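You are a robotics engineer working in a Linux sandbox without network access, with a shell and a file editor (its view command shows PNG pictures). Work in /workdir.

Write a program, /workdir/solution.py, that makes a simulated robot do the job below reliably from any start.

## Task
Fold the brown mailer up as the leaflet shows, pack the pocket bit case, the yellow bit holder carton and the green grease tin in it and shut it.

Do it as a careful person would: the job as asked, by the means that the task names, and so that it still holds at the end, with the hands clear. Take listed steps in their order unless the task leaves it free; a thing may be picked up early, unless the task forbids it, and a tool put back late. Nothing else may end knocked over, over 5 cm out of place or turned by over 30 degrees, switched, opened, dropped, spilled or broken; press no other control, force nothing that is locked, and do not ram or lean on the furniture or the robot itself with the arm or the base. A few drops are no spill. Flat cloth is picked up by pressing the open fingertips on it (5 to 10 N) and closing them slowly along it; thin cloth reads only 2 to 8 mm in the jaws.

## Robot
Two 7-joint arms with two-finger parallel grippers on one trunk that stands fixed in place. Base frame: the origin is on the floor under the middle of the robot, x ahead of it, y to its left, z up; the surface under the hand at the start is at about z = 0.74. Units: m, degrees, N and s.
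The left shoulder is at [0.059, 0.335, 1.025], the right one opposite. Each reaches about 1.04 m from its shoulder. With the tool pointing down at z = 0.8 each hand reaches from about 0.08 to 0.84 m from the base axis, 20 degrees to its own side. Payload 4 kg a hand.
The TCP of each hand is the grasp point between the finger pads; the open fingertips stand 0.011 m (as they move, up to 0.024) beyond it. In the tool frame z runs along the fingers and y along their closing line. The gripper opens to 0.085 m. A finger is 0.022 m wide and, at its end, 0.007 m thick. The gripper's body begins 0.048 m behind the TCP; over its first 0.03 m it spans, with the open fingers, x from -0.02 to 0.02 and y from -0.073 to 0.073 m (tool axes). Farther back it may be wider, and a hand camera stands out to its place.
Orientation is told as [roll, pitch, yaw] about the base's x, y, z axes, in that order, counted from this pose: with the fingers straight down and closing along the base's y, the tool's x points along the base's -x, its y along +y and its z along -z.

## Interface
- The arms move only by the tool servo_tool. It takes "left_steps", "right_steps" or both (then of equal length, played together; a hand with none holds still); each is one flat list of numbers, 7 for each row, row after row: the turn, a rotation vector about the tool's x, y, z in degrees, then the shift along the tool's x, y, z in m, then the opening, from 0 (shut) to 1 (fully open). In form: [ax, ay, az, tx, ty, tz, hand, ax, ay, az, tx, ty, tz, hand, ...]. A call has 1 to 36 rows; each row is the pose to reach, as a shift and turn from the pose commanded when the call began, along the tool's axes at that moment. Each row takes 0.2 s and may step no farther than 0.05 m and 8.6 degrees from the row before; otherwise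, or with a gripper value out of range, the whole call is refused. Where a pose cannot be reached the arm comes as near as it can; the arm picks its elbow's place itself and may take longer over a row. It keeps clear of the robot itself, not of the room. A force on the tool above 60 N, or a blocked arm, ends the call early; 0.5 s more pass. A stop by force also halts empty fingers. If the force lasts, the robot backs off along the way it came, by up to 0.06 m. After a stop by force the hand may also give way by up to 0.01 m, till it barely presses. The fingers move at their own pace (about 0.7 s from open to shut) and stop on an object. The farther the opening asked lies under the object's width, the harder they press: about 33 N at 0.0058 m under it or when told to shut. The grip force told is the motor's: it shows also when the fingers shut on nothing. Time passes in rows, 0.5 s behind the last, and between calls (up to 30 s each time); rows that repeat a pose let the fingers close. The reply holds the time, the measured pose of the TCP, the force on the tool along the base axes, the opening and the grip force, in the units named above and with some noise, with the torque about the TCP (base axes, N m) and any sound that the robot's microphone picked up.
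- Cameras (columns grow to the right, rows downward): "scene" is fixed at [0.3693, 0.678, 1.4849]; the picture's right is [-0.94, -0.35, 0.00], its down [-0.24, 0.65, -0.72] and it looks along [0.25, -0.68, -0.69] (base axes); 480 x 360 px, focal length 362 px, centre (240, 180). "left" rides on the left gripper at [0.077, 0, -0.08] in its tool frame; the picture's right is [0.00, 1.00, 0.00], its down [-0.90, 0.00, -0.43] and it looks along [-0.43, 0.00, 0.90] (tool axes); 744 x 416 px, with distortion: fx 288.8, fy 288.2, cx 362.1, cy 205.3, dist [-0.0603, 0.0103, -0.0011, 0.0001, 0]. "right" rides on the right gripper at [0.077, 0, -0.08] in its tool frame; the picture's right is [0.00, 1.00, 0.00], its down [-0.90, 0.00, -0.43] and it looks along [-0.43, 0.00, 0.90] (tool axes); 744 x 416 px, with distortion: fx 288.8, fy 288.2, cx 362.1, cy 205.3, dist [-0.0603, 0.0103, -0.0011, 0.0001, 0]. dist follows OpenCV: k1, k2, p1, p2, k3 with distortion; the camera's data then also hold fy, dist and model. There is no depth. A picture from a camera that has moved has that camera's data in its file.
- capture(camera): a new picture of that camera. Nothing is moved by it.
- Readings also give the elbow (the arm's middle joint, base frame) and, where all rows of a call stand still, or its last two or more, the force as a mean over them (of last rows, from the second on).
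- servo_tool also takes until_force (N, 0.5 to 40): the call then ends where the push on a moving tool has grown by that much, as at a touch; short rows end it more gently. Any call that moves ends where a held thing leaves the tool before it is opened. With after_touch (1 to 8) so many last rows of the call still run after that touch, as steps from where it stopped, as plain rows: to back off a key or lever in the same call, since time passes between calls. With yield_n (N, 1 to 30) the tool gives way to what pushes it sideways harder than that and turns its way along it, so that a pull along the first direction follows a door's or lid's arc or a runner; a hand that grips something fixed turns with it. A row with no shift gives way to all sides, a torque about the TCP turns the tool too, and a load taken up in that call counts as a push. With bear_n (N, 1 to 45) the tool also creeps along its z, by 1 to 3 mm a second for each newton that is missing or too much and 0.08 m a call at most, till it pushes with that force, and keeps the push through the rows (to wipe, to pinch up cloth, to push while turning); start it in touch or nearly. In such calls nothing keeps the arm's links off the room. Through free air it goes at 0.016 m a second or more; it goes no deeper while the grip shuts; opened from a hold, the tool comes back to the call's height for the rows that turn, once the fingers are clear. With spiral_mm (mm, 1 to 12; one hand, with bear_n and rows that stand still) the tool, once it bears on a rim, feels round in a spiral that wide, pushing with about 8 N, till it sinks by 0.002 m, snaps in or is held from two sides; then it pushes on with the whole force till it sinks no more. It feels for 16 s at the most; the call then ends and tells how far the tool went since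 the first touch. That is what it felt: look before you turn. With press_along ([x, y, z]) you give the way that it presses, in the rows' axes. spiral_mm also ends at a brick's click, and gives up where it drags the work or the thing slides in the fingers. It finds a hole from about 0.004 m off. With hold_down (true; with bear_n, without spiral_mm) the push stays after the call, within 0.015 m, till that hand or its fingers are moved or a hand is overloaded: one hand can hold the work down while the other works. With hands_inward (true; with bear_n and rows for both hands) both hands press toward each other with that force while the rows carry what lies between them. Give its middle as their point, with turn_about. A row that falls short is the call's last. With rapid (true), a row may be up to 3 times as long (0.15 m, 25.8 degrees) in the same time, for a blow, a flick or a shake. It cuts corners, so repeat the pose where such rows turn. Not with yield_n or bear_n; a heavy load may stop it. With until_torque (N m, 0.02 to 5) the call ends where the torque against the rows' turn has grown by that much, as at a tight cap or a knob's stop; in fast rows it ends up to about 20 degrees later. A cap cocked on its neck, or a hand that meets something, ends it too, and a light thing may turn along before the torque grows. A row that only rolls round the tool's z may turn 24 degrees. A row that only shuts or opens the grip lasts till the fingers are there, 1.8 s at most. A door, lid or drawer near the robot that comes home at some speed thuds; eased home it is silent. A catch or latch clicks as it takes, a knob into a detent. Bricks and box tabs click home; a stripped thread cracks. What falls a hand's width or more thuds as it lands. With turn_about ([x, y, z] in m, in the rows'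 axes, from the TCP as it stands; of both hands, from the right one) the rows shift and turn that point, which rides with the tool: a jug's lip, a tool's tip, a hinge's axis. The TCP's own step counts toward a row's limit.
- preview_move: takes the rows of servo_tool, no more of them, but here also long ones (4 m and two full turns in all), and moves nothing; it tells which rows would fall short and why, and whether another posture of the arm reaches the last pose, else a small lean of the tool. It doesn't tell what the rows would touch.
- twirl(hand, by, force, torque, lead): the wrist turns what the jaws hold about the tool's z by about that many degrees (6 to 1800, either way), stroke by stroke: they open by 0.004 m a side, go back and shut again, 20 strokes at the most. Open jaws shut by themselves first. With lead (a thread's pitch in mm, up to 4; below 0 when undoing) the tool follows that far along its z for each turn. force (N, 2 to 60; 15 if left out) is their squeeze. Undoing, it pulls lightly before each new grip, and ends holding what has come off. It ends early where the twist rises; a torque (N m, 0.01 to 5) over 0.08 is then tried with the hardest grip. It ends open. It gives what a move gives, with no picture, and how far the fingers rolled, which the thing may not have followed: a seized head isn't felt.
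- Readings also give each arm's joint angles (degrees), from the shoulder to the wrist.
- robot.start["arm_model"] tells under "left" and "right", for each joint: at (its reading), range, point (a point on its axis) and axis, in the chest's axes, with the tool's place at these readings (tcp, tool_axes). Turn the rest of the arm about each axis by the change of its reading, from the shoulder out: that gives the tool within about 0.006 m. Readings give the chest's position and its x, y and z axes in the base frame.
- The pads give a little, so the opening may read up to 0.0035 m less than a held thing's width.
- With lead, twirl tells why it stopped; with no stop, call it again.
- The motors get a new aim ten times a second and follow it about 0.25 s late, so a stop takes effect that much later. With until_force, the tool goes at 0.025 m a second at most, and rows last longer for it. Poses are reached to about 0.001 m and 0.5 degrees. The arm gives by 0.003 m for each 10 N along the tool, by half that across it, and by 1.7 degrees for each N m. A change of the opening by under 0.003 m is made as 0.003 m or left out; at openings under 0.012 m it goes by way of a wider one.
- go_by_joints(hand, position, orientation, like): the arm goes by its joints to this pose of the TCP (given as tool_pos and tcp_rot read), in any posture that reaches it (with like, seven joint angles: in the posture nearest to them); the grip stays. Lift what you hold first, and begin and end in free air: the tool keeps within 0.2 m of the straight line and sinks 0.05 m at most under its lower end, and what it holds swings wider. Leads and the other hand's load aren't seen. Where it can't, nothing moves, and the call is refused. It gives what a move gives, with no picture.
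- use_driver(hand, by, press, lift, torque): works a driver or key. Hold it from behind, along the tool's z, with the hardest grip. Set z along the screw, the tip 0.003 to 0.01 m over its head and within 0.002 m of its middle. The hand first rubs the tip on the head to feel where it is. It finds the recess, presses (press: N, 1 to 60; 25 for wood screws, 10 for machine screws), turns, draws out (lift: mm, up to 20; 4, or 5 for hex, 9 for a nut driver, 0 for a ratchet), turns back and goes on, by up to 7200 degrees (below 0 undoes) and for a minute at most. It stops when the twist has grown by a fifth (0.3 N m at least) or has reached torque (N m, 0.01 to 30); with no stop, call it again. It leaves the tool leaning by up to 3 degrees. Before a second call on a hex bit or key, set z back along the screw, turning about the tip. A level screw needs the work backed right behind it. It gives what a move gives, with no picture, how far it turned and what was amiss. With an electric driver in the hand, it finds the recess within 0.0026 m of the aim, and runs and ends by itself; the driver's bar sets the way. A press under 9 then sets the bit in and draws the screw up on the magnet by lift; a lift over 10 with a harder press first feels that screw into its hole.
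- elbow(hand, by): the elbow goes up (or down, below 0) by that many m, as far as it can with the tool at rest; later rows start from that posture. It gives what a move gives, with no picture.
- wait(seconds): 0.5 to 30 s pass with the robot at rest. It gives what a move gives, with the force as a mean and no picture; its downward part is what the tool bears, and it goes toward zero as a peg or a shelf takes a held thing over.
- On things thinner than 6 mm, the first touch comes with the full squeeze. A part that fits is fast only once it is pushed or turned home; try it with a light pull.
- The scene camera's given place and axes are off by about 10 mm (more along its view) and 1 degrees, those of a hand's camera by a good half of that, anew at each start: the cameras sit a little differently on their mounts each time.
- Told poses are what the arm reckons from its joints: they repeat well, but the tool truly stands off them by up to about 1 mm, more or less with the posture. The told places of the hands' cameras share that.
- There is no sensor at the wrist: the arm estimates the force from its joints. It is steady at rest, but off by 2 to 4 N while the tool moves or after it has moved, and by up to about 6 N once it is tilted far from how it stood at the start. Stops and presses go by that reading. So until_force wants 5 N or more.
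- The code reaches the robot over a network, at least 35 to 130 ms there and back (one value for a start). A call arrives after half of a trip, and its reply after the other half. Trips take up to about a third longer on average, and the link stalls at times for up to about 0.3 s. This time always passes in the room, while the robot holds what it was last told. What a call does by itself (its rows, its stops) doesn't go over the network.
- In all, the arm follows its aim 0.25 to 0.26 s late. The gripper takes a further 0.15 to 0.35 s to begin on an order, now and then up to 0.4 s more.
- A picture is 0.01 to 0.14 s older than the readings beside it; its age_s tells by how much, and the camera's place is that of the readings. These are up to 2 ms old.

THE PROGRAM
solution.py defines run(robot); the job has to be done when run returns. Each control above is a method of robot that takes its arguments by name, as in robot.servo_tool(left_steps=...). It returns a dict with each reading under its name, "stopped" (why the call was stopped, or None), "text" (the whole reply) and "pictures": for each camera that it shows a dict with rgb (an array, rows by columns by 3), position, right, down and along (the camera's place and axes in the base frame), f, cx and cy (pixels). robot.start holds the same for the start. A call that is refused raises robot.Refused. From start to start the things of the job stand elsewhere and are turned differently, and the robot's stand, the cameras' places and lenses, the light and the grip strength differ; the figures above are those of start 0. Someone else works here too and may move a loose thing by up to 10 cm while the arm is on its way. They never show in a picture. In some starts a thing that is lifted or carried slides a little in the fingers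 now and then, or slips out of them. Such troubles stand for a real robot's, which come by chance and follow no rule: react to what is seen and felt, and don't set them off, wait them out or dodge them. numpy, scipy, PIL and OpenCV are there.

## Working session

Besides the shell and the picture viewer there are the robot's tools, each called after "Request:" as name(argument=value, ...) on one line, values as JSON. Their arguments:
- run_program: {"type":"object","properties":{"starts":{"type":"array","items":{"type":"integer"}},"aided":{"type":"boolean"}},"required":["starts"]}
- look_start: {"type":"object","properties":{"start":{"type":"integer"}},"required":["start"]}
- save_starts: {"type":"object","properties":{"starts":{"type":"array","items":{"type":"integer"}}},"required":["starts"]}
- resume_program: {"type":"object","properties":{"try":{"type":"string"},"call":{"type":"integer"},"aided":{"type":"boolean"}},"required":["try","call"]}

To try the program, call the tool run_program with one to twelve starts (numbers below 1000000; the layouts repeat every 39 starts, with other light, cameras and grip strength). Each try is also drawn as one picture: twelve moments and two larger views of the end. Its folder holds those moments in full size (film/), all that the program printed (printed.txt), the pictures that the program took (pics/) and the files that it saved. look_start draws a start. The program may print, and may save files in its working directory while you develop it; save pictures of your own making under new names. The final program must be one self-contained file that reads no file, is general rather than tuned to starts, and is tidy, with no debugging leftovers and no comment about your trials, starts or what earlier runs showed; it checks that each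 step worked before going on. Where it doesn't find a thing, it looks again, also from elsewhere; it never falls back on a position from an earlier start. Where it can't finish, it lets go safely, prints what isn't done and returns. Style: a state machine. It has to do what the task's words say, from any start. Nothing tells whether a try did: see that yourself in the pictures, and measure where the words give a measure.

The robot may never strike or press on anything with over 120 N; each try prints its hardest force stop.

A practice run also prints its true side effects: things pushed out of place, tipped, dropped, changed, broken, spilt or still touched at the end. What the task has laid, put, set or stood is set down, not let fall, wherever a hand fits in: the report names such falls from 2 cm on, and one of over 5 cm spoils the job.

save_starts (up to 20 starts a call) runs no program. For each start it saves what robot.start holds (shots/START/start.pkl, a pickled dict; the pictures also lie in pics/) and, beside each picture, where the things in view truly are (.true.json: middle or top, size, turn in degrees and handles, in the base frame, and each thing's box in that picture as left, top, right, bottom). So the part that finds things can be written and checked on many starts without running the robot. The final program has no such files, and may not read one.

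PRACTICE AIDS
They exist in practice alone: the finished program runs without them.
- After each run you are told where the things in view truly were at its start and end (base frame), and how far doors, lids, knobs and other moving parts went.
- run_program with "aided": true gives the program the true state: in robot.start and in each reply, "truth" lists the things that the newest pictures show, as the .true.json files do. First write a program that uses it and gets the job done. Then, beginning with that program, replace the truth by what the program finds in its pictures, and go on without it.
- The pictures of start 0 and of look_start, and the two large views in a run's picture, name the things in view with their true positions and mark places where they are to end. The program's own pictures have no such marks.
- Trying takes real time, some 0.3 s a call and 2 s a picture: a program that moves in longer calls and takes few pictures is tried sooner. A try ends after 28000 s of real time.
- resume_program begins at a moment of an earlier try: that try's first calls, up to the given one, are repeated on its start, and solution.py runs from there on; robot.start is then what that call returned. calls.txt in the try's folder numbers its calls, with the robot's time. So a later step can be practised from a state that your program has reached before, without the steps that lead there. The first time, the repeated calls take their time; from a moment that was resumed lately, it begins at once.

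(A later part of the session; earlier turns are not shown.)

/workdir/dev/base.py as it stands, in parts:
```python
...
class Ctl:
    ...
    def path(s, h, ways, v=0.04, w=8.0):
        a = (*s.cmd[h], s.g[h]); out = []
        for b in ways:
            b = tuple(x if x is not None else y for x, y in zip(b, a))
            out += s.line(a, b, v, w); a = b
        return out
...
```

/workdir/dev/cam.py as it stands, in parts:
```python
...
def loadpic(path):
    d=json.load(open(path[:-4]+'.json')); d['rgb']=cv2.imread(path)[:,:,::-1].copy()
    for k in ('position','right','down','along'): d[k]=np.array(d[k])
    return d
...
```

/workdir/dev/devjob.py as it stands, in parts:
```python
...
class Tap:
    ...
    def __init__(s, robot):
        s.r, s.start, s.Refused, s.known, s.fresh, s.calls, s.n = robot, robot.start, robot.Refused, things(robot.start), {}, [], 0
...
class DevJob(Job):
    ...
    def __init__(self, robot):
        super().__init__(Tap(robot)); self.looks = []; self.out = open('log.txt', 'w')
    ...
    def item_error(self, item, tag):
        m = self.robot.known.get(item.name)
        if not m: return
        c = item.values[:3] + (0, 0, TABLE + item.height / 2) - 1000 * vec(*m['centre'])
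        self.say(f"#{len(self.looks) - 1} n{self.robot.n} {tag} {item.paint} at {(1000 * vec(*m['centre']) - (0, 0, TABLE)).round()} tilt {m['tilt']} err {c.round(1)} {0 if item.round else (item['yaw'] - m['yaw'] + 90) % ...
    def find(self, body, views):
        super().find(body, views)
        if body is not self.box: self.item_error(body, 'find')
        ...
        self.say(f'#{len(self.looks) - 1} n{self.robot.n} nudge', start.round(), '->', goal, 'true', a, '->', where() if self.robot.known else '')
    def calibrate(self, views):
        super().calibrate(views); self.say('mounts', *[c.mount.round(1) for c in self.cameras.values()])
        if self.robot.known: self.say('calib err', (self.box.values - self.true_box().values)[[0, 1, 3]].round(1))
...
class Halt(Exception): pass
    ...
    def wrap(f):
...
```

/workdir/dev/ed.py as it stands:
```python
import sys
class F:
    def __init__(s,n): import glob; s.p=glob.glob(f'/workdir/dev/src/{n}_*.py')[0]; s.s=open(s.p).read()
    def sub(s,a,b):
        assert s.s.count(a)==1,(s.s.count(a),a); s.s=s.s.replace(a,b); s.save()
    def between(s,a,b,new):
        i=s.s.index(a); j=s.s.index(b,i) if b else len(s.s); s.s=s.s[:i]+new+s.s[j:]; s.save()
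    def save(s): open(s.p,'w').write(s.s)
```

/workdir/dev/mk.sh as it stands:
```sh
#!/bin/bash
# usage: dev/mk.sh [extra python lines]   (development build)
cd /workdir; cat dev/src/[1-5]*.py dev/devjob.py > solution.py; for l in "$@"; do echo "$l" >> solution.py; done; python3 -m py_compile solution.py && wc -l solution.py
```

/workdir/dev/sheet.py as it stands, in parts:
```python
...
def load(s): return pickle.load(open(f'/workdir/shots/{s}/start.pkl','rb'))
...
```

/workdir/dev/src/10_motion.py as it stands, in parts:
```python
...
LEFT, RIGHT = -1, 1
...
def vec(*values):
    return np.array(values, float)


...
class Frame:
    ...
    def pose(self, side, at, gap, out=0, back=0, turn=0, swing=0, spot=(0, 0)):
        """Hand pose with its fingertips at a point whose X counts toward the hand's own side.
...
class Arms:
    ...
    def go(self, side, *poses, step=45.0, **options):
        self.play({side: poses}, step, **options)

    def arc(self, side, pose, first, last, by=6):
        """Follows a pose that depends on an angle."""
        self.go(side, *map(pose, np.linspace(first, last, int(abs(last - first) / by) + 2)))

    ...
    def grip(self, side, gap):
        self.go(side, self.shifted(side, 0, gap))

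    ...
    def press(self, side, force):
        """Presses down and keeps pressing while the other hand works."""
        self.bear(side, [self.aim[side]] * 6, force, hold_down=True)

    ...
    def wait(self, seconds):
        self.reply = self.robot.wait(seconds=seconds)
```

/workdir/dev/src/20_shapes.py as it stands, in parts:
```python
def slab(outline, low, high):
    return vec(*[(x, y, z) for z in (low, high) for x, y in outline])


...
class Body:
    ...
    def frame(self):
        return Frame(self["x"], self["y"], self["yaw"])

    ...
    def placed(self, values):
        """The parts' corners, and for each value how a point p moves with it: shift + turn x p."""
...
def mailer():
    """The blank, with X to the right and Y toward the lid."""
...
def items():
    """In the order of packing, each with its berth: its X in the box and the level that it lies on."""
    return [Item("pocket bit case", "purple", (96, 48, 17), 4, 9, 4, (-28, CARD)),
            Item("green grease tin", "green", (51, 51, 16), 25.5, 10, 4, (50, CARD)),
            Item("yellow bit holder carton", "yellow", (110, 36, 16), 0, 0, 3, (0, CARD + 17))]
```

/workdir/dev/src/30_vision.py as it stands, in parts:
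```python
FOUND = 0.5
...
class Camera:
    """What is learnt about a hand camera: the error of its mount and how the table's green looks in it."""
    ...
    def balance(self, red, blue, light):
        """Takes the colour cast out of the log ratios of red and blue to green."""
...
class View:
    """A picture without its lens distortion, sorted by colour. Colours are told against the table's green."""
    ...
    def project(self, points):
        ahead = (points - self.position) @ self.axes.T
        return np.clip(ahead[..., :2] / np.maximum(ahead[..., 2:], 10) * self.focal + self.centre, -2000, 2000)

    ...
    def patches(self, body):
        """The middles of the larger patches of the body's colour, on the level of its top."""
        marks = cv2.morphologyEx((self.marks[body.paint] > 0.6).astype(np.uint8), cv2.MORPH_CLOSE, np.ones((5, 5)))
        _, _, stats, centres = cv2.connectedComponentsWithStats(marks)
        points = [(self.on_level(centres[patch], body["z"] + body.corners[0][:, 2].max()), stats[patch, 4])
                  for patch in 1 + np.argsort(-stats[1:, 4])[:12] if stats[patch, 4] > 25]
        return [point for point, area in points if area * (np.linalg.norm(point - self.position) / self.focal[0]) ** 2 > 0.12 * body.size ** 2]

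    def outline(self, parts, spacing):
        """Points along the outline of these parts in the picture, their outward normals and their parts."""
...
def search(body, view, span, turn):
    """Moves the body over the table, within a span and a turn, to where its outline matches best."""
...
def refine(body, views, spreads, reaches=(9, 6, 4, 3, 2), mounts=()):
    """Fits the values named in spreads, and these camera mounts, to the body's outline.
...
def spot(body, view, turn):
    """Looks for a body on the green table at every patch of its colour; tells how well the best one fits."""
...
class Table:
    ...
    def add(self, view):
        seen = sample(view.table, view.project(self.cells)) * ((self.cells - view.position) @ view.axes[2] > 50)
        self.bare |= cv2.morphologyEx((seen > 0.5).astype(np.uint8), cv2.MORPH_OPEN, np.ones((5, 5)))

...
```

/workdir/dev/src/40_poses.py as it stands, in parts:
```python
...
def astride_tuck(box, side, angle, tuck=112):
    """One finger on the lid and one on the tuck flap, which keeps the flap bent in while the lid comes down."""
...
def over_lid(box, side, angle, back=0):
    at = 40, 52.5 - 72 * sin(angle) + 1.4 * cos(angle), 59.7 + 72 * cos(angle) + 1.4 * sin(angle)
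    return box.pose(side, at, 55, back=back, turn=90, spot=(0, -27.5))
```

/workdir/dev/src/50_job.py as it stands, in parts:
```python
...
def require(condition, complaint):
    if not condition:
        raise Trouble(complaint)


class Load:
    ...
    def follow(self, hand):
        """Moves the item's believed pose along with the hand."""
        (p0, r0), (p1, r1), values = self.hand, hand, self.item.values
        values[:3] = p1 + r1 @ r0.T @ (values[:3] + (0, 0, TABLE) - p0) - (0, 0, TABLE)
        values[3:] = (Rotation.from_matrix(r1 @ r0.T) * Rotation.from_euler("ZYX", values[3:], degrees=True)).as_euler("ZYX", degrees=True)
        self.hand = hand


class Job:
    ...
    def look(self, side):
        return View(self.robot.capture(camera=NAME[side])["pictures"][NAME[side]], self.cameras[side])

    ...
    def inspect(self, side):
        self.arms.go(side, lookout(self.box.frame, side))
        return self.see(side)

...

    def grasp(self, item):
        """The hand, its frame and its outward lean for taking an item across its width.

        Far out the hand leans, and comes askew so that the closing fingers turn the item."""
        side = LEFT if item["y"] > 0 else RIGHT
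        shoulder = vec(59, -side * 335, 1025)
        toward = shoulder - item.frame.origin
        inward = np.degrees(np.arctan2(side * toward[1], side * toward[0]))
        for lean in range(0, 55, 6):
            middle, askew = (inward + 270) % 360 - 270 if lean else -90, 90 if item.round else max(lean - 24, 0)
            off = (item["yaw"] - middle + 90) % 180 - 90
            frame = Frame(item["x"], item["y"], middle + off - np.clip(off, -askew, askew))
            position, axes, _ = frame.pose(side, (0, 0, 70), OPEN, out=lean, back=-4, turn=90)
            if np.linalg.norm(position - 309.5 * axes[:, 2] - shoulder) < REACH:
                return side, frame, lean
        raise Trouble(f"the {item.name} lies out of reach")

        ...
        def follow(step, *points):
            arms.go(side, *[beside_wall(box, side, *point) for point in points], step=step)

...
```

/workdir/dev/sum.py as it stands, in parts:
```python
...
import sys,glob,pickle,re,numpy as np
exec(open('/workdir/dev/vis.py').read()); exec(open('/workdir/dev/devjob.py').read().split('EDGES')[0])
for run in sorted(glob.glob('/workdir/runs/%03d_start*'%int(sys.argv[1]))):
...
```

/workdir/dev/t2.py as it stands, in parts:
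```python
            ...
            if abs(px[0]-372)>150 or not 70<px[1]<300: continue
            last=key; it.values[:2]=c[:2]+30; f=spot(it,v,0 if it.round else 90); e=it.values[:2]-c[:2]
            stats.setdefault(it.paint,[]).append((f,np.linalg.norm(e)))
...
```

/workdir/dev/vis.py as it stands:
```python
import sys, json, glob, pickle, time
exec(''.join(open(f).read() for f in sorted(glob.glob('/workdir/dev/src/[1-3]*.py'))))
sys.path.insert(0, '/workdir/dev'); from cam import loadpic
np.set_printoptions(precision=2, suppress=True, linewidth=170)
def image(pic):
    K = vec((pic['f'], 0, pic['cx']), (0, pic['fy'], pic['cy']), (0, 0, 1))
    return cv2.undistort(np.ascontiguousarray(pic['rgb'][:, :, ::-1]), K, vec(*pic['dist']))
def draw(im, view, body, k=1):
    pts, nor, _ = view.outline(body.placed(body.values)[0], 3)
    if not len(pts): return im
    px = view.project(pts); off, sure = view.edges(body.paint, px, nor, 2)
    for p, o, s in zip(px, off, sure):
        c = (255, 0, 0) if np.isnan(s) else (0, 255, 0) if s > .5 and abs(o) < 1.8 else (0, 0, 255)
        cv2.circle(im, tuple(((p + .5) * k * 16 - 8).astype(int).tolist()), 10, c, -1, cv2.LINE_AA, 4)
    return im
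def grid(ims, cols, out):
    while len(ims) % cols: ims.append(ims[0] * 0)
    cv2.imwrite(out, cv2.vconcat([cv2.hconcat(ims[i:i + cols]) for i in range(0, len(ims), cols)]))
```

```bash
cd /workdir; cat > /tmp/e.py <<'EOF'
import sys; sys.path.insert(0,'/workdir/dev')
from ed import F
j=F(50)
j.sub('''(235, 8), (205, 8))
            follow(12, (200, 22), (190, 50), (170, 77), (140, 97), (110, 104), (80, 102), (120, 100, 55), (160, 82, 60))''','''(235, 8), (207, 8))
            follow(12, (200, 20, 58), (186, 40, 64), (168, 63, 64), (142, 86, 60), (110, 100, 55), (72, 99, 50), (120, 100, 55), (160, 82, 60))''')
j.sub('''require(self.box[ear, side] > 60, f"the''','''require(self.box[ear, side] > 45, f"the''')
j.sub('''if self.box[ear, side] < 60:''','''if self.box[ear, side] <= 45:''')
j.sub('''                arms.wait(2)
''','''                arms.wait(4 if end > 0 else 2)
''')
j.sub('''                arms.go(side, *[grip(box, side, 0)] * 4)
''','''                arms.go(side, *[grip(box, side, 0)] * 4)
                self.box["front"] = 89.3
''')
EOF
python3 /tmp/e.py; grep -n "yellow\|TROUBLE" runs/057_start25/log.txt | cut -c1-130 | head -24; python3 - <<'EOF'
import pickle
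L=pickle.load(open('/workdir/runs/057_start25/log.pkl','rb'))['looks']
print([(i,l['by'][:2]) for i,l in enumerate(L) if i>58])
EOF
```

```text
6:#11 n16 find yellow at [ 545. -322.    8.] tilt 0 err [ 2.5 -1.9  0. ] 0.2 pitch 0.0 
70:#62 n233 find yellow at [ 545. -322.    8.] tilt 0 err [-0.5  0.8  0. ] 0.6 pitch -0.0 
71:#63 n234 find yellow at [ 545. -322.    8.] tilt 0 err [11.8  2.4  0. ] 0.6 pitch -0.0 
72:#64 n235 find yellow at [ 545. -322.    8.] tilt 0 err [12.7  2.4  0. ] 0.7 pitch -0.0 
73:#65 n236 find yellow at [ 545. -322.    8.] tilt 0 err [-0.8  0.6  0. ] 0.7 pitch 0.0 
74:#66 n237 find yellow at [ 545. -322.    8.] tilt 0 err [-0.2  0.6  0. ] 0.6 pitch 0.0 
75:#67 n238 find yellow at [ 545. -322.    8.] tilt 0 err [12.1  2.4  0. ] 0.6 pitch 0.0 
76:#68 n239 find yellow at [ 545. -322.    8.] tilt 0 err [-0.7  0.6  0. ] 0.7 pitch 0.0 
77:#69 n240 find yellow at [ 545. -322.    8.] tilt 0 err [-0.3  0.6  0. ] 0.6 pitch 0.0 
78:#70 n241 find yellow at [ 545. -322.    8.] tilt 0 err [12.1  2.4  0. ] 0.5 pitch -0.0 
79:#71 n242 find yellow at [ 545. -322.    8.] tilt 0 err [-0.7  0.5  0. ] 0.6 pitch -0.0 
80:!! TROUBLE n 242 the yellow bit holder carton does not lie still ['pack:1094', 'pick:791']
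84:#74 n259 find yellow at [ 545. -322.    8.] tilt 0 err [-0.1  0.7  0. ] 0.6 pitch -0.0 
85:#75 n260 find yellow at [ 545. -322.    8.] tilt 0 err [9.5 2.  0. ] 0.6 pitch -0.0 
86:#76 n261 find yellow at [ 545. -322.    8.] tilt 0 err [11.9  2.2  0. ] 0.6 pitch -0.0 
87:#77 n262 find yellow at [ 545. -322.    8.] tilt 0 err [-0.6  0.5  0. ] 0.6 pitch 0.0 
88:#78 n263 find yellow at [ 545. -322.    8.] tilt 0 err [-0.1  0.5  0. ] 0.6 pitch 0.0 
89:#79 n264 find yellow at [ 545. -322.    8.] tilt 0 err [9.6 2.  0. ] 0.6 pitch -0.0 
90:#80 n265 find yellow at [ 545. -322.    8.] tilt 0 err [12.3  2.3  0. ] 0.6 pitch -0.0 
91:#81 n266 find yellow at [ 545. -322.    8.] tilt 0 err [-0.9  0.5  0. ] 0.7 pitch 0.0 
92:#82 n267 find yellow at [ 545. -322.    8.] tilt 0 err [-0.3  0.6  0. ] 0.5 pitch 0.0 
93:#83 n268 find yellow at [ 545. -322.    8.] tilt 0 err [-0.6  0.4  0. ] 0.6 pitch 0.0 
94:!! TROUBLE n 268 the yellow bit holder carton does not lie still ['pack:1094', 'pick:791']
98:#86 n285 find yellow at [ 545. -322.    8.] tilt 0 err [-0.3  0.5  0. ] 0.6 pitch -0.0 
[(59, 'me'), (60, 'me'), (61, 'se'), (62, 'pi'), (63, 'pi'), (64, 'pi'), (65, 'pi'), (66, 'pi'), (67, 'pi'), (68, 'pi'), (69, 'pi'), (70, 'pi'), (71, 'pi'), (72, 'se'), (73, 'se'), (74, 'pi'), (75, 'pi'), (76, 'pi'), (77, 'pi'), (78, 'pi'), (79, 'pi'), (80, 'pi'), (81, 'pi'), (82, 'pi'), (83, 'pi'), (84, 'se'), (85, 'se'), (86, 'pi'), (87, 'pi'), (88, 'pi'), (89, 'pi'), (90, 'pi'), (91, 'pi'), (92, 'me'), (93, 'se'), (94, 'me'), (95, 'me'), (96, 'me'), (97, 'se'), (98, 'se'), (99, 'se'), (100, 'se'), (101, 'se'), (102, 'se'), (103, 'se'), (104, 'se'), (105, 'se'), (106, 'se'), (107, 'se'), (108, 'se')]
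```

```bash
cd /workdir; cat > dev/t3.py <<'EOF'
# t3.py RUN_start paint look... : picture, paint, and log-ratio profile along the middle column
exec(open('/workdir/dev/vis.py').read())
run=glob.glob("/workdir/runs/%03d_start%s" % (int(sys.argv[1].split("_")[0]), sys.argv[1].split("_")[1]))[0]; L=pickle.load(open(run+'/log.pkl','rb'))['looks']; ims=[]
for i in map(int,sys.argv[3:]):
    l=L[i]; cam=Camera(); cam.mount[:]=l['mount']; cam.green=l['green']; pic=dict(l['pic'],rgb=cv2.imdecode(l['png'],1)[:,:,::-1]); v=View(pic,cam)
    it=[x for x in items() if x.paint==sys.argv[2]][0]; c=1000*vec(*l['known'][it.name]['centre']); it.values[:2]=c[:2]; f=spot(it,v,0 if it.round else 90); print(i,round(f,2),it.values[:2]-c[:2])
    im=image(pic); raw=im.copy(); draw(im,v,it); ims.append(np.hstack([im[:,240:500],cv2.cvtColor((255*v.paints[it.paint]).astype(np.uint8),8)[:,240:500]]))
    g=np.log(cv2.GaussianBlur(raw[:,:,::-1].astype(np.float32),(0,0),.8)+4); r,b=cam.balance(g[...,0]-g[...,1],g[...,2]-g[...,1],np.exp(g[...,1])); x=int(v.project(c)[0])+20
    if len(ims)==1: print(*[f'{y}:{r[y,x]:.2f},{b[y,x]:.2f},{np.exp(g[y,x,1]):.0f}' for y in range(200,340,8)])
grid(ims,min(len(ims),2),'/tmp/m.png')
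EOF
python3 dev/t3.py 57_25 yellow 63 62
```

```text
63 0.97 [-0.72  0.57]
200:0.04,-0.14,166 208:0.00,-0.05,199 216:-0.02,-0.08,240 224:-0.02,-0.02,229 232:-0.02,-0.02,233 240:-0.03,-0.03,242 248:-0.05,-0.07,254 256:-0.03,-0.03,233 264:-0.02,-0.04,226 272:0.01,-0.12,191 280:0.05,-0.42,227 288:0.08,-0.53,217 296:0.09,-0.64,212 304:0.11,-0.77,205 312:0.32,0.15,87 320:0.38,0.20,78 328:0.44,0.25,69 336:0.46,0.26,67
62 0.95 [-0.52  0.79]
```

View /tmp/m.png

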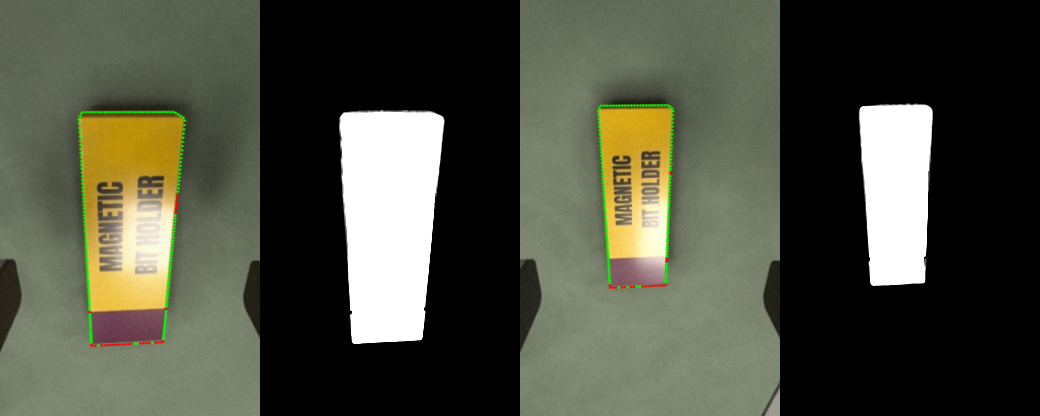

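```bash
cd /workdir; sed -i 's/last=key; it.values\[:2\]=c\[:2\]+30;/last=key; it.values[:2]=c[:2]+30; it["yaw"]=t["yaw"]+(i%7)*.9;/' dev/t2.py; python3 dev/t2.py 54 | tail -12; cat > /tmp/e.py <<'EOF'
import sys; sys.path.insert(0,'/workdir/dev')
from ed import F
j=F(30)
j.sub('''    paint = cv2.GaussianBlur(view.paints[body.paint], (0, 0), step / 3)
''','''    grain = step * max(1, view.focal[0] / np.linalg.norm(body.frame.origin - view.position))
    paint = cv2.GaussianBlur(view.paints[body.paint], (0, 0), grain / 3)
''')
j.sub("view.outline(body.placed(values)[0], 1.6 * step)","view.outline(body.placed(values)[0], 1.6 * grain)")
j.sub("normals * step * 0.6","normals * grain * 0.6")
EOF
python3 /tmp/e.py; echo; python3 dev/t2.py 51
```

```text
057_start127 16 yellow 0.82 [ 2.3 -2.8]
057_start127 67 yellow 0.81 [ 2.8 -2.8]
057_start25 63 yellow 0.63 [11.3  2.4]
057_start25 64 yellow 0.62 [12.7  2.4]
057_start25 70 yellow 0.64 [12.1  2.4]
057_start25 76 yellow 0.64 [9.8 1.9]
057_start25 79 yellow 0.64 [9.6 2. ]
057_start25 83 yellow 0.64 [9.5 1.9]
057_start25 91 yellow 0.64 [9.3 2.1]
purple 49 fit min/5%/50% [0.94 0.94 0.96] err 50/95/100 [1.04 2.01 3.03]
green 39 fit min/5%/50% [0.36 0.86 0.95] err 50/95/100 [ 0.81  2.63 42.43]
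yellow 102 fit min/5%/50% [0.56 0.64 0.96] err 50/95/100 [ 1.19 12.28 32.3 ]

051_start15 52 green 0.94 [3.3 2.7]
051_start27 13 yellow 0.83 [ 1.1 -3.9]
051_start27 63 yellow 0.84 [ 1.1 -4.9]
054_start25 63 yellow 0.64 [11.1  2.4]
054_start25 69 yellow 0.64 [11.4  2.2]
054_start25 90 yellow 0.65 [9.5 2.2]
054_start25 93 yellow 0.65 [8.9 1.7]
054_start25 108 yellow 0.65 [9.5 1.8]
054_start25 111 yellow 0.64 [9.8 1.7]
054_start25 114 yellow 0.65 [9.2 1.9]
054_start25 117 yellow 0.65 [9.5 2.1]
055_start21 37 green 0.36 [30. 30.]
057_start127 16 yellow 0.82 [ 2.3 -2.8]
057_start127 67 yellow 0.81 [ 2.8 -2.8]
057_start25 63 yellow 0.63 [11.3  2.4]
057_start25 70 yellow 0.64 [12.1  2.4]
057_start25 75 yellow 0.64 [9.5 2. ]
057_start25 79 yellow 0.64 [9.6 2. ]
057_start25 83 yellow 0.64 [9.5 1.9]
057_start25 91 yellow 0.64 [9.3 2.1]
purple 70 fit min/5%/50% [0.94 0.94 0.96] err 50/95/100 [0.87 2.   3.03]
green 67 fit min/5%/50% [0.36 0.87 0.95] err 50/95/100 [ 0.93  2.52 42.43]
yellow 123 fit min/5%/50% [0.63 0.64 0.96] err 50/95/100 [ 1.11  9.76 12.31]
```

```bash
cd /workdir; cat > /tmp/d.py <<'EOF'
exec(open('/workdir/dev/vis.py').read())
L=pickle.load(open('/workdir/runs/057_start25/log.pkl','rb'))['looks']; l=L[63]
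cam=Camera(); cam.mount[:]=l['mount']; cam.green=l['green']; pic=dict(l['pic'],rgb=cv2.imdecode(l['png'],1)[:,:,::-1]); v=View(pic,cam)
it=items()[2]; it.values[:]=l['items'][2]; print(it.values, v.patches(it))
p=v.patches(it)[0]; it.values[:2]=p[:2]; search(it,v,42,90); print(it.values)
im=image(pic); draw(im,v,it)
for r in (9,6,4,3,2): f=refine(it,[v],{"x": 20, "y": 20, "z": 2, "yaw": 10},(r,)); print(it.values,f)
cv2.imwrite('/tmp/m.png',np.hstack([im[:,240:500],draw(image(pic),v,it)[:,240:500]]))
EOF
python3 /tmp/d.py
```

```text
[ 544.48 -321.22    0.      8.56   -0.      0.  ] [array([ 586.77, -313.39,  756.  ])]
[ 556.77 -319.39    0.      8.56   -0.      0.  ]
[ 556.42 -319.6    -1.64    8.58   -0.      0.  ] 0.6266094420600858
[ 553.25 -320.1    -1.82    8.58   -0.      0.  ] 0.6304347826086957
[ 551.28 -320.4    -1.85    8.58   -0.      0.  ] 0.6548672566371682
[ 551.28 -320.4    -1.86    8.59   -0.      0.  ] 0.6636771300448431
[ 551.28 -320.41   -1.9     8.58   -0.      0.  ] 0.6636771300448431
```

```bash
cd /workdir; cat > /tmp/e.py <<'EOF'
import sys; sys.path.insert(0,'/workdir/dev')
from ed import F
j=F(30)
j.sub('''            search(body, view, max(0.4 * body.size, 42), turn)
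''','''            search(body, view, max(0.4 * body.size, 42), turn)
            search(body, view, 24, min(turn, 6))
''')
EOF
python3 /tmp/e.py; python3 dev/t2.py 51; cat > dev/t1.py <<'EOF'
# mailer and items in the start pictures of all layouts
exec(open('/workdir/dev/vis.py').read())
L = json.load(open('dev/layouts.json')); t0 = time.time(); Q={}
for i in range(39):
    l = L[str(i)]; V={c:View(loadpic(f'shots/{i}/pics/000_{c}.png'), Camera()) for c in ('left','right')}
    m=mailer(); q=next((f for f in (spot(m,v,180) for v in V.values()) if f>FOUND),0); e=np.hypot(m['x']-1000*l['m'][0],m['y']-1000*l['m'][1])
    if q<.6 or e>25 or abs(wrap(m['yaw']-l['m'][2]))>4: print(i,'mailer',round(q,2),round(e),round(wrap(m['yaw']-l['m'][2])))
    for c,v in V.items():
        m = mailer(); m['x'],m['y'],m['yaw']=1000*l['m'][0],1000*l['m'][1],l['m'][2]; refine(m,[v],{'yaw':0.3},mounts=[v.mount])
        for it in items():
            q = spot(it, v, 0 if it.round else 90); t = l['items'][it.name]; e=np.hypot(it['x']-1000*t[0], it['y']-1000*t[1])
            Q.setdefault(it.paint,set()); 
            if q>FOUND: Q[it.paint].add(i)
            if q>FOUND and e>15: print(i,c,it.paint,round(q,2),round(e),it.values[:2].round())
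print({k:sorted(set(range(39))-v) for k,v in Q.items()},time.time() - t0)
EOF
python3 dev/t1.py
```

```text
051_start15 52 green 0.94 [3.3 2.7]
051_start27 13 yellow 0.83 [ 1.1 -3.9]
051_start27 63 yellow 0.84 [ 1.1 -4.9]
055_start21 37 green 0.36 [30. 30.]
057_start127 16 yellow 0.82 [ 2.3 -2.8]
057_start127 67 yellow 0.81 [ 2.8 -2.8]
purple 70 fit min/5%/50% [0.94 0.94 0.96] err 50/95/100 [0.87 2.   3.03]
green 67 fit min/5%/50% [0.36 0.87 0.95] err 50/95/100 [ 0.93  2.52 42.43]
yellow 123 fit min/5%/50% [0.8  0.86 0.96] err 50/95/100 [0.91 2.8  5.04]
5 right purple 0.65 37 [693. 295.]
17 right purple 0.71 44 [518. 269.]
21 left purple 0.71 33 [668. 245.]
22 left yellow 0.68 54 [ 448. -305.]
26 right purple 0.59 28 [695. 370.]
34 left yellow 0.79 53 [ 544. -334.]
36 left yellow 0.77 57 [ 505. -239.]
{'purple': [], 'green': [], 'yellow': []} 68.4764678478241
```

```bash
cd /workdir; cat > /tmp/e.py <<'EOF'
import sys; sys.path.insert(0,'/workdir/dev')
from ed import F
j=F(30)
j.sub("def spot(body, view, turn):","def spot(body, view):")
j.sub('''            search(body, view, max(0.4 * body.size, 42), turn)
            search(body, view, 24, min(turn, 6))''','''            search(body, view, max(0.4 * body.size, 42), body.turn)
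            search(body, view, 24, min(body.turn, 6))''')
j=F(20)
j.sub('''    def __init__(self, name, paint, parts):
        self.name, self.paint = name, paint
''','''    def __init__(self, name, paint, parts, turn=180):
        self.name, self.paint, self.turn = name, paint, turn
''')
j.sub('''slab(outline, paint_from, self.height))])''','''slab(outline, paint_from, self.height))], 0 if self.round else 90)''')
j.sub('''    A part is (name, parent, direction from the hinge, the hinge's distance, corners)."""''','''    A part is (name, parent, direction from the hinge, the hinge's distance, corners).
    The turn is how far either way its yaw has to be searched."""''')
j=F(50)
j.sub('''        turn = 180 if body is self.box else 0 if body.round else 90
        require(any(spot(body, view, turn) > FOUND''','''        require(any(spot(body, view) > FOUND''')
j.sub('''            self.find(item, [view for pair in zip(*views.values()) for view in pair])
''','''            sightings = [item.values.copy() for view in views[LEFT] + views[RIGHT] if spot(item, view) > FOUND]
            if sightings:
                item.values = min(sightings, key=lambda one: sum(np.linalg.norm((one - other)[:2]) for other in sightings))
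            else:
                self.find(item, [])
''')
j.between('''        box, self.unsure = self.inspect(RIGHT), {"lid": 90}''','''        arms.press(RIGHT, 15)''','''        box, angle, self.unsure = self.inspect(RIGHT), self.box["lid"], {"lid": 90}
        arms.go(RIGHT, box.pose(RIGHT, (190, 10, 230), 50, out=30, turn=90))
        if angle < 25:
            above = [box.pose(RIGHT, (40, 23, z), 50, turn=90, spot=(0, 25)) for z in (215, 185, 150)]
            arms.go(RIGHT, *above[:2])
            arms.go(RIGHT, above[2], astride_tuck(box, RIGHT, 2), step=6)
            arms.arc(RIGHT, lambda angle: astride_tuck(box, RIGHT, angle), 2, 68, by=2.3)
            angle = 69
        else:
            angle = min(angle, 80) - 15
            arms.go(RIGHT, box.pose(RIGHT, (40, -10, 200), 55, turn=90))
        arms.go(RIGHT, over_lid(box, RIGHT, angle, -15))
        arms.arc(RIGHT, lambda angle: over_lid(box, RIGHT, angle), angle + 1, 88, by=2)
''')
EOF
python3 /tmp/e.py; sed -i 's/spot(it,v,0 if it.round else 90)/spot(it,v)/' dev/t2.py dev/t3.py; sed -i 's/spot(it, v, 0 if it.round else 90)/spot(it, v)/; s/spot(m,v,180)/spot(m,v)/' dev/t1.py
python3 - <<'EOF'
s=open('/workdir/dev/devjob.py').read()
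s=s.replace("    def calibrate(self, views):","    def grasp(self, item):\n        if self.state.__name__ == 'make_room' and sys._getframe(1).f_code.co_name == 'make_room': self.item_error(item, 'survey')\n        return super().grasp(item)\n    def calibrate(self, views):")
open('/workdir/dev/devjob.py','w').write(s)
EOF
dev/mk.sh
```

```text
1337 solution.py
```

Request:
run_program(starts=[148,157,162,164,165,168,170,172,173,174,175,183], aided=true)

```text
start 148: the program ran to its end; ended at 699 s after 380 calls; force stops 0; side effects: none; picture: runs/060_start148/film.png
truly, at the start (base frame, m): brown mailer middle [0.616, 0.098, 0.741], turned -73.0 degrees; pocket bit case middle [0.568, 0.465, 0.748], turned -94.0 degrees; brown mailer inside top [0.619, 0.099, 0.743], turned -73.0 degrees; yellow bit holder carton middle [0.74, -0.226, 0.748], turned -27.0 degrees; green grease tin middle [0.804, -0.071, 0.748], turned 131.0 degrees; brown mailer left inner wall middle [0.559, 0.281, 0.741], turned to -0.0 degrees (shut 90.0, open 0.0); brown mailer right front ear middle [0.575, -0.037, 0.741], turned to -0.0 degrees (shut 90.0, open 0.0); brown mailer left wall top middle [0.568, 0.251, 0.741], turned to -0.0 degrees (shut 90.0, open 0.0); brown mailer left front ear middle [0.505, 0.187, 0.741], turned to -0.0 degrees (shut 90.0, open 0.0); brown mailer left outer wall middle [0.578, 0.22, 0.741], turned to -0.0 degrees (shut 90.0, open 0.0); brown mailer right inner wall middle [0.672, -0.085, 0.741], turned to -0.0 degrees (shut 90.0, open 0.0); orange stubby screwdriver middle [0.579, -0.405, 0.753], turned 7.0 degrees; brown mailer right wall top middle [0.663, -0.055, 0.741], turned to -0.0 degrees (shut 90.0, open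 0.0); brown mailer right outer wall middle [0.653, -0.024, 0.741], turned to -0.0 degrees (shut 90.0, open 0.0); brown mailer left back ear middle [0.656, 0.234, 0.741], turned to 0.0 degrees (shut 90.0, open 0.0); brown mailer front wall middle [0.539, 0.074, 0.741], turned to 0.0 degrees (shut 90.0, open 0.0)
truly, at the end (base frame, m): brown mailer middle [0.54, 0.01, 0.741], turned -93.0 degrees; pocket bit case middle [0.535, 0.032, 0.751], turned -93.0 degrees; brown mailer inside top [0.544, 0.01, 0.743], turned -93.0 degrees; yellow bit holder carton middle [0.535, 0.009, 0.768], turned -92.0 degrees; green grease tin middle [0.532, -0.042, 0.751], turned 131.0 degrees; brown mailer right wall top middle [0.536, -0.085, 0.799], turned to 92.5 degrees (shut 90.0, open 0.0); brown mailer left wall top middle [0.545, 0.106, 0.799], turned to 93.3 degrees (shut 90.0, open 0.0); brown mailer right outer wall middle [0.536, -0.088, 0.771], turned to 89.5 degrees (shut 90.0, open 0.0); brown mailer left outer wall middle [0.545, 0.109, 0.771], turned to 89.5 degrees (shut 90.0, open 0.0); brown mailer right lid wing middle [0.538, -0.075, 0.776], turned to 93.4 degrees (shut 90.0, open 0.0); brown mailer right inner wall middle [0.536, -0.081, 0.771], turned to 86.8 degrees (shut 90.0, open 0.0); brown mailer left lid wing middle [0.545, 0.096, 0.776], turned to 93.4 degrees (shut 90.0, open 0.0); brown mailer left inner wall middle [0.545, 0.102, 0.771], turned to 85.9 degrees (shut 90.0, open 0.0); brown mailer right back ear middle [0.565, -0.086, 0.769], turned to 89.5 degrees (shut 90.0, open 0.0); orange stubby screwdriver middle [0.579, -0.405, 0.753], turned 7.0 degrees; brown mailer lid middle [0.541, 0.01, 0.797], turned to 91.4 degrees (shut 90.0, open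 0.0)
truly, parts that move: brown mailer left inner wall turns from 90 (shut) to 0 (open) degrees: -0 at the start, -0 to 109.7 on the way, 85.9 at the end; brown mailer right front ear turns from 90 (shut) to 0 (open) degrees: -0 at the start, -47.4 to 147.7 on the way, 89.4 at the end; brown mailer left wall top turns from 90 (shut) to 0 (open) degrees: -0 at the start, -0.1 to 98.9 on the way, 93.3 at the end; brown mailer left front ear turns from 90 (shut) to 0 (open) degrees: -0 at the start, -47.4 to 145.9 on the way, 89.4 at the end; brown mailer left outer wall turns from 90 (shut) to 0 (open) degrees: -0 at the start, -0 to 90.4 on the way, 89.5 at the end; brown mailer right inner wall turns from 90 (shut) to 0 (open) degrees: -0 at the start, -0 to 109.6 on the way, 86.8 at the end; brown mailer right wall top turns from 90 (shut) to 0 (open) degrees: -0 at the start, -0.6 to 95.7 on the way, 92.5 at the end; brown mailer right outer wall turns from 90 (shut) to 0 (open) degrees: -0 at the start, -0 to 90.4 on the way, 89.5 at the end
The mailer is folded, packed and shut.
cpu 14

start 157: the program ran to its end; ended at 735 s after 408 calls; force stops 0; side effects: none; picture: runs/060_start157/film.png
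truly, at the start (base frame, m): brown mailer middle [0.518, -0.03, 0.741], turned -65.0 degrees; pocket bit case middle [0.543, 0.299, 0.748], turned 88.0 degrees; brown mailer inside top [0.522, -0.029, 0.743], turned -65.0 degrees; yellow bit holder carton middle [0.51, -0.333, 0.748], turned -147.0 degrees; green grease tin middle [0.74, -0.332, 0.748], turned 51.0 degrees; brown mailer left back ear middle [0.541, 0.109, 0.741], turned to 0.0 degrees (shut 90.0, open 0.0); brown mailer left wall top middle [0.452, 0.115, 0.741], turned to -0.0 degrees (shut 90.0, open 0.0); brown mailer left inner wall middle [0.439, 0.144, 0.741], turned to -0.0 degrees (shut 90.0, open 0.0); brown mailer left outer wall middle [0.465, 0.086, 0.741], turned to -0.0 degrees (shut 90.0, open 0.0); brown mailer left lid wing middle [0.619, 0.134, 0.741], turned to 0.0 degrees (shut 90.0, open 0.0); brown mailer right front ear middle [0.495, -0.17, 0.741], turned to -0.0 degrees (shut 90.0, open 0.0); brown mailer left front ear middle [0.398, 0.044, 0.741], turned to -0.0 degrees (shut 90.0, open 0.0); brown mailer back wall middle [0.592, 0.003, 0.741], turned to -0.0 degrees (shut 90.0, open 0.0); brown mailer lid middle [0.663, 0.036, 0.741], turned to -0.0 degrees (shut 90.0, open 0.0); brown mailer right inner wall middle [0.598, -0.204, 0.741], turned to -0.0 degrees (shut 90.0, open 0.0); brown mailer right wall top middle [0.585, -0.176, 0.741], turned to -0.0 degrees (shut 90.0, open 0.0)
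truly, at the end (base frame, m): brown mailer middle [0.508, 0.005, 0.741], turned -90.0 degrees; pocket bit case middle [0.502, 0.028, 0.751], turned 91.0 degrees; brown mailer inside top [0.512, 0.005, 0.743], turned -90.0 degrees; yellow bit holder carton middle [0.505, 0.0, 0.768], turned -89.0 degrees; green grease tin middle [0.503, -0.045, 0.751], turned 48.0 degrees; brown mailer right wall top middle [0.508, -0.09, 0.799], turned to 93.1 degrees (shut 90.0, open 0.0); brown mailer left wall top middle [0.509, 0.1, 0.799], turned to 93.7 degrees (shut 90.0, open 0.0); brown mailer right outer wall middle [0.508, -0.094, 0.771], turned to 89.5 degrees (shut 90.0, open 0.0); brown mailer left outer wall middle [0.509, 0.103, 0.771], turned to 89.5 degrees (shut 90.0, open 0.0); brown mailer right lid wing middle [0.509, -0.081, 0.776], turned to 93.1 degrees (shut 90.0, open 0.0); brown mailer right inner wall middle [0.508, -0.086, 0.771], turned to 86.2 degrees (shut 90.0, open 0.0); brown mailer left lid wing middle [0.51, 0.091, 0.776], turned to 93.4 degrees (shut 90.0, open 0.0); brown mailer left inner wall middle [0.509, 0.096, 0.771], turned to 85.6 degrees (shut 90.0, open 0.0); brown mailer right back ear middle [0.536, -0.09, 0.769], turned to 89.5 degrees (shut 90.0, open 0.0); brown mailer lid middle [0.509, 0.005, 0.797], turned to 91.5 degrees (shut 90.0, open 0.0); brown mailer front wall middle [0.456, 0.005, 0.77], turned to 89.3 degrees (shut 90.0, open 0.0)
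truly, parts that move: brown mailer left back ear turns from 90 (shut) to 0 (open) degrees: 0 at the start, -1.2 to 139.8 on the way, 89.4 at the end; brown mailer left wall top turns from 90 (shut) to 0 (open) degrees: -0 at the start, -0.1 to 98.8 on the way, 93.7 at the end; brown mailer left inner wall turns from 90 (shut) to 0 (open) degrees: -0 at the start, -0 to 103.1 on the way, 85.6 at the end; brown mailer left outer wall turns from 90 (shut) to 0 (open) degrees: -0 at the start, -0 to 90.4 on the way, 89.5 at the end; brown mailer left lid wing turns from 90 (shut) to 0 (open) degrees: 0 at the start, -0.2 to 172 on the way, 93.4 at the end; brown mailer right front ear turns from 90 (shut) to 0 (open) degrees: -0 at the start, -44.8 to 148.5 on the way, 89.4 at the end; brown mailer left front ear turns from 90 (shut) to 0 (open) degrees: -0 at the start, -44.8 to 146.9 on the way, 89.4 at the end; brown mailer back wall turns from 90 (shut) to 0 (open) degrees: -0 at the start, -0.4 to 92.6 on the way, 91.1 at the end
n 239 pack: stopped in row 3 (right hand): the held thing left the tool; the commanded pose is now the measured one
The mailer is folded, packed and shut.
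cpu 14

start 162: the program ran to its end; ended at 696 s after 378 calls; force stops 0; side effects: none; picture: runs/060_start162/film.png
truly, at the start (base frame, m): brown mailer middle [0.54, 0.036, 0.741], turned -69.0 degrees; pocket bit case middle [0.666, 0.309, 0.748], turned 174.0 degrees; brown mailer inside top [0.544, 0.037, 0.743], turned -69.0 degrees; yellow bit holder carton middle [0.559, -0.302, 0.748], turned 168.0 degrees; green grease tin middle [0.717, -0.313, 0.748], turned 19.0 degrees; brown mailer right front ear middle [0.508, -0.102, 0.741], turned to -0.0 degrees (shut 90.0, open 0.0); brown mailer right inner wall middle [0.609, -0.143, 0.741], turned to -0.0 degrees (shut 90.0, open 0.0); brown mailer right wall top middle [0.597, -0.113, 0.741], turned to -0.0 degrees (shut 90.0, open 0.0); brown mailer right outer wall middle [0.586, -0.083, 0.741], turned to -0.0 degrees (shut 90.0, open 0.0); brown mailer left front ear middle [0.424, 0.117, 0.741], turned to -0.0 degrees (shut 90.0, open 0.0); brown mailer left outer wall middle [0.494, 0.155, 0.741], turned to -0.0 degrees (shut 90.0, open 0.0); brown mailer left wall top middle [0.482, 0.185, 0.741], turned to -0.0 degrees (shut 90.0, open 0.0); brown mailer left inner wall middle [0.471, 0.214, 0.741], turned to -0.0 degrees (shut 90.0, open 0.0); brown mailer front wall middle [0.465, 0.007, 0.741], turned to 0.0 degrees (shut 90.0, open 0.0); brown mailer left back ear middle [0.571, 0.174, 0.741], turned to 0.0 degrees (shut 90.0, open 0.0); brown mailer right back ear middle [0.656, -0.045, 0.741], turned to 0.0 degrees (shut 90.0, open 0.0)
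truly, at the end (base frame, m): brown mailer middle [0.509, 0.003, 0.741], turned -91.0 degrees; pocket bit case middle [0.503, 0.028, 0.751], turned 90.0 degrees; brown mailer inside top [0.513, 0.002, 0.743], turned -91.0 degrees; yellow bit holder carton middle [0.504, 0.002, 0.768], turned 90.0 degrees; green grease tin middle [0.503, -0.046, 0.751], turned 17.0 degrees; brown mailer left wall top middle [0.511, 0.098, 0.799], turned to 93.5 degrees (shut 90.0, open 0.0); brown mailer right wall top middle [0.507, -0.093, 0.799], turned to 92.2 degrees (shut 90.0, open 0.0); brown mailer left outer wall middle [0.511, 0.101, 0.771], turned to 89.5 degrees (shut 90.0, open 0.0); brown mailer right outer wall middle [0.507, -0.096, 0.771], turned to 89.5 degrees (shut 90.0, open 0.0); brown mailer left lid wing middle [0.512, 0.088, 0.776], turned to 93.4 degrees (shut 90.0, open 0.0); brown mailer left inner wall middle [0.511, 0.094, 0.771], turned to 85.8 degrees (shut 90.0, open 0.0); brown mailer right lid wing middle [0.508, -0.083, 0.776], turned to 92.8 degrees (shut 90.0, open 0.0); brown mailer right inner wall middle [0.507, -0.089, 0.771], turned to 87.1 degrees (shut 90.0, open 0.0); brown mailer right back ear middle [0.535, -0.093, 0.769], turned to 89.5 degrees (shut 90.0, open 0.0); brown mailer lid middle [0.509, 0.003, 0.797], turned to 91.4 degrees (shut 90.0, open 0.0); brown mailer front wall middle [0.457, 0.004, 0.77], turned to 89.2 degrees (shut 90.0, open 0.0)
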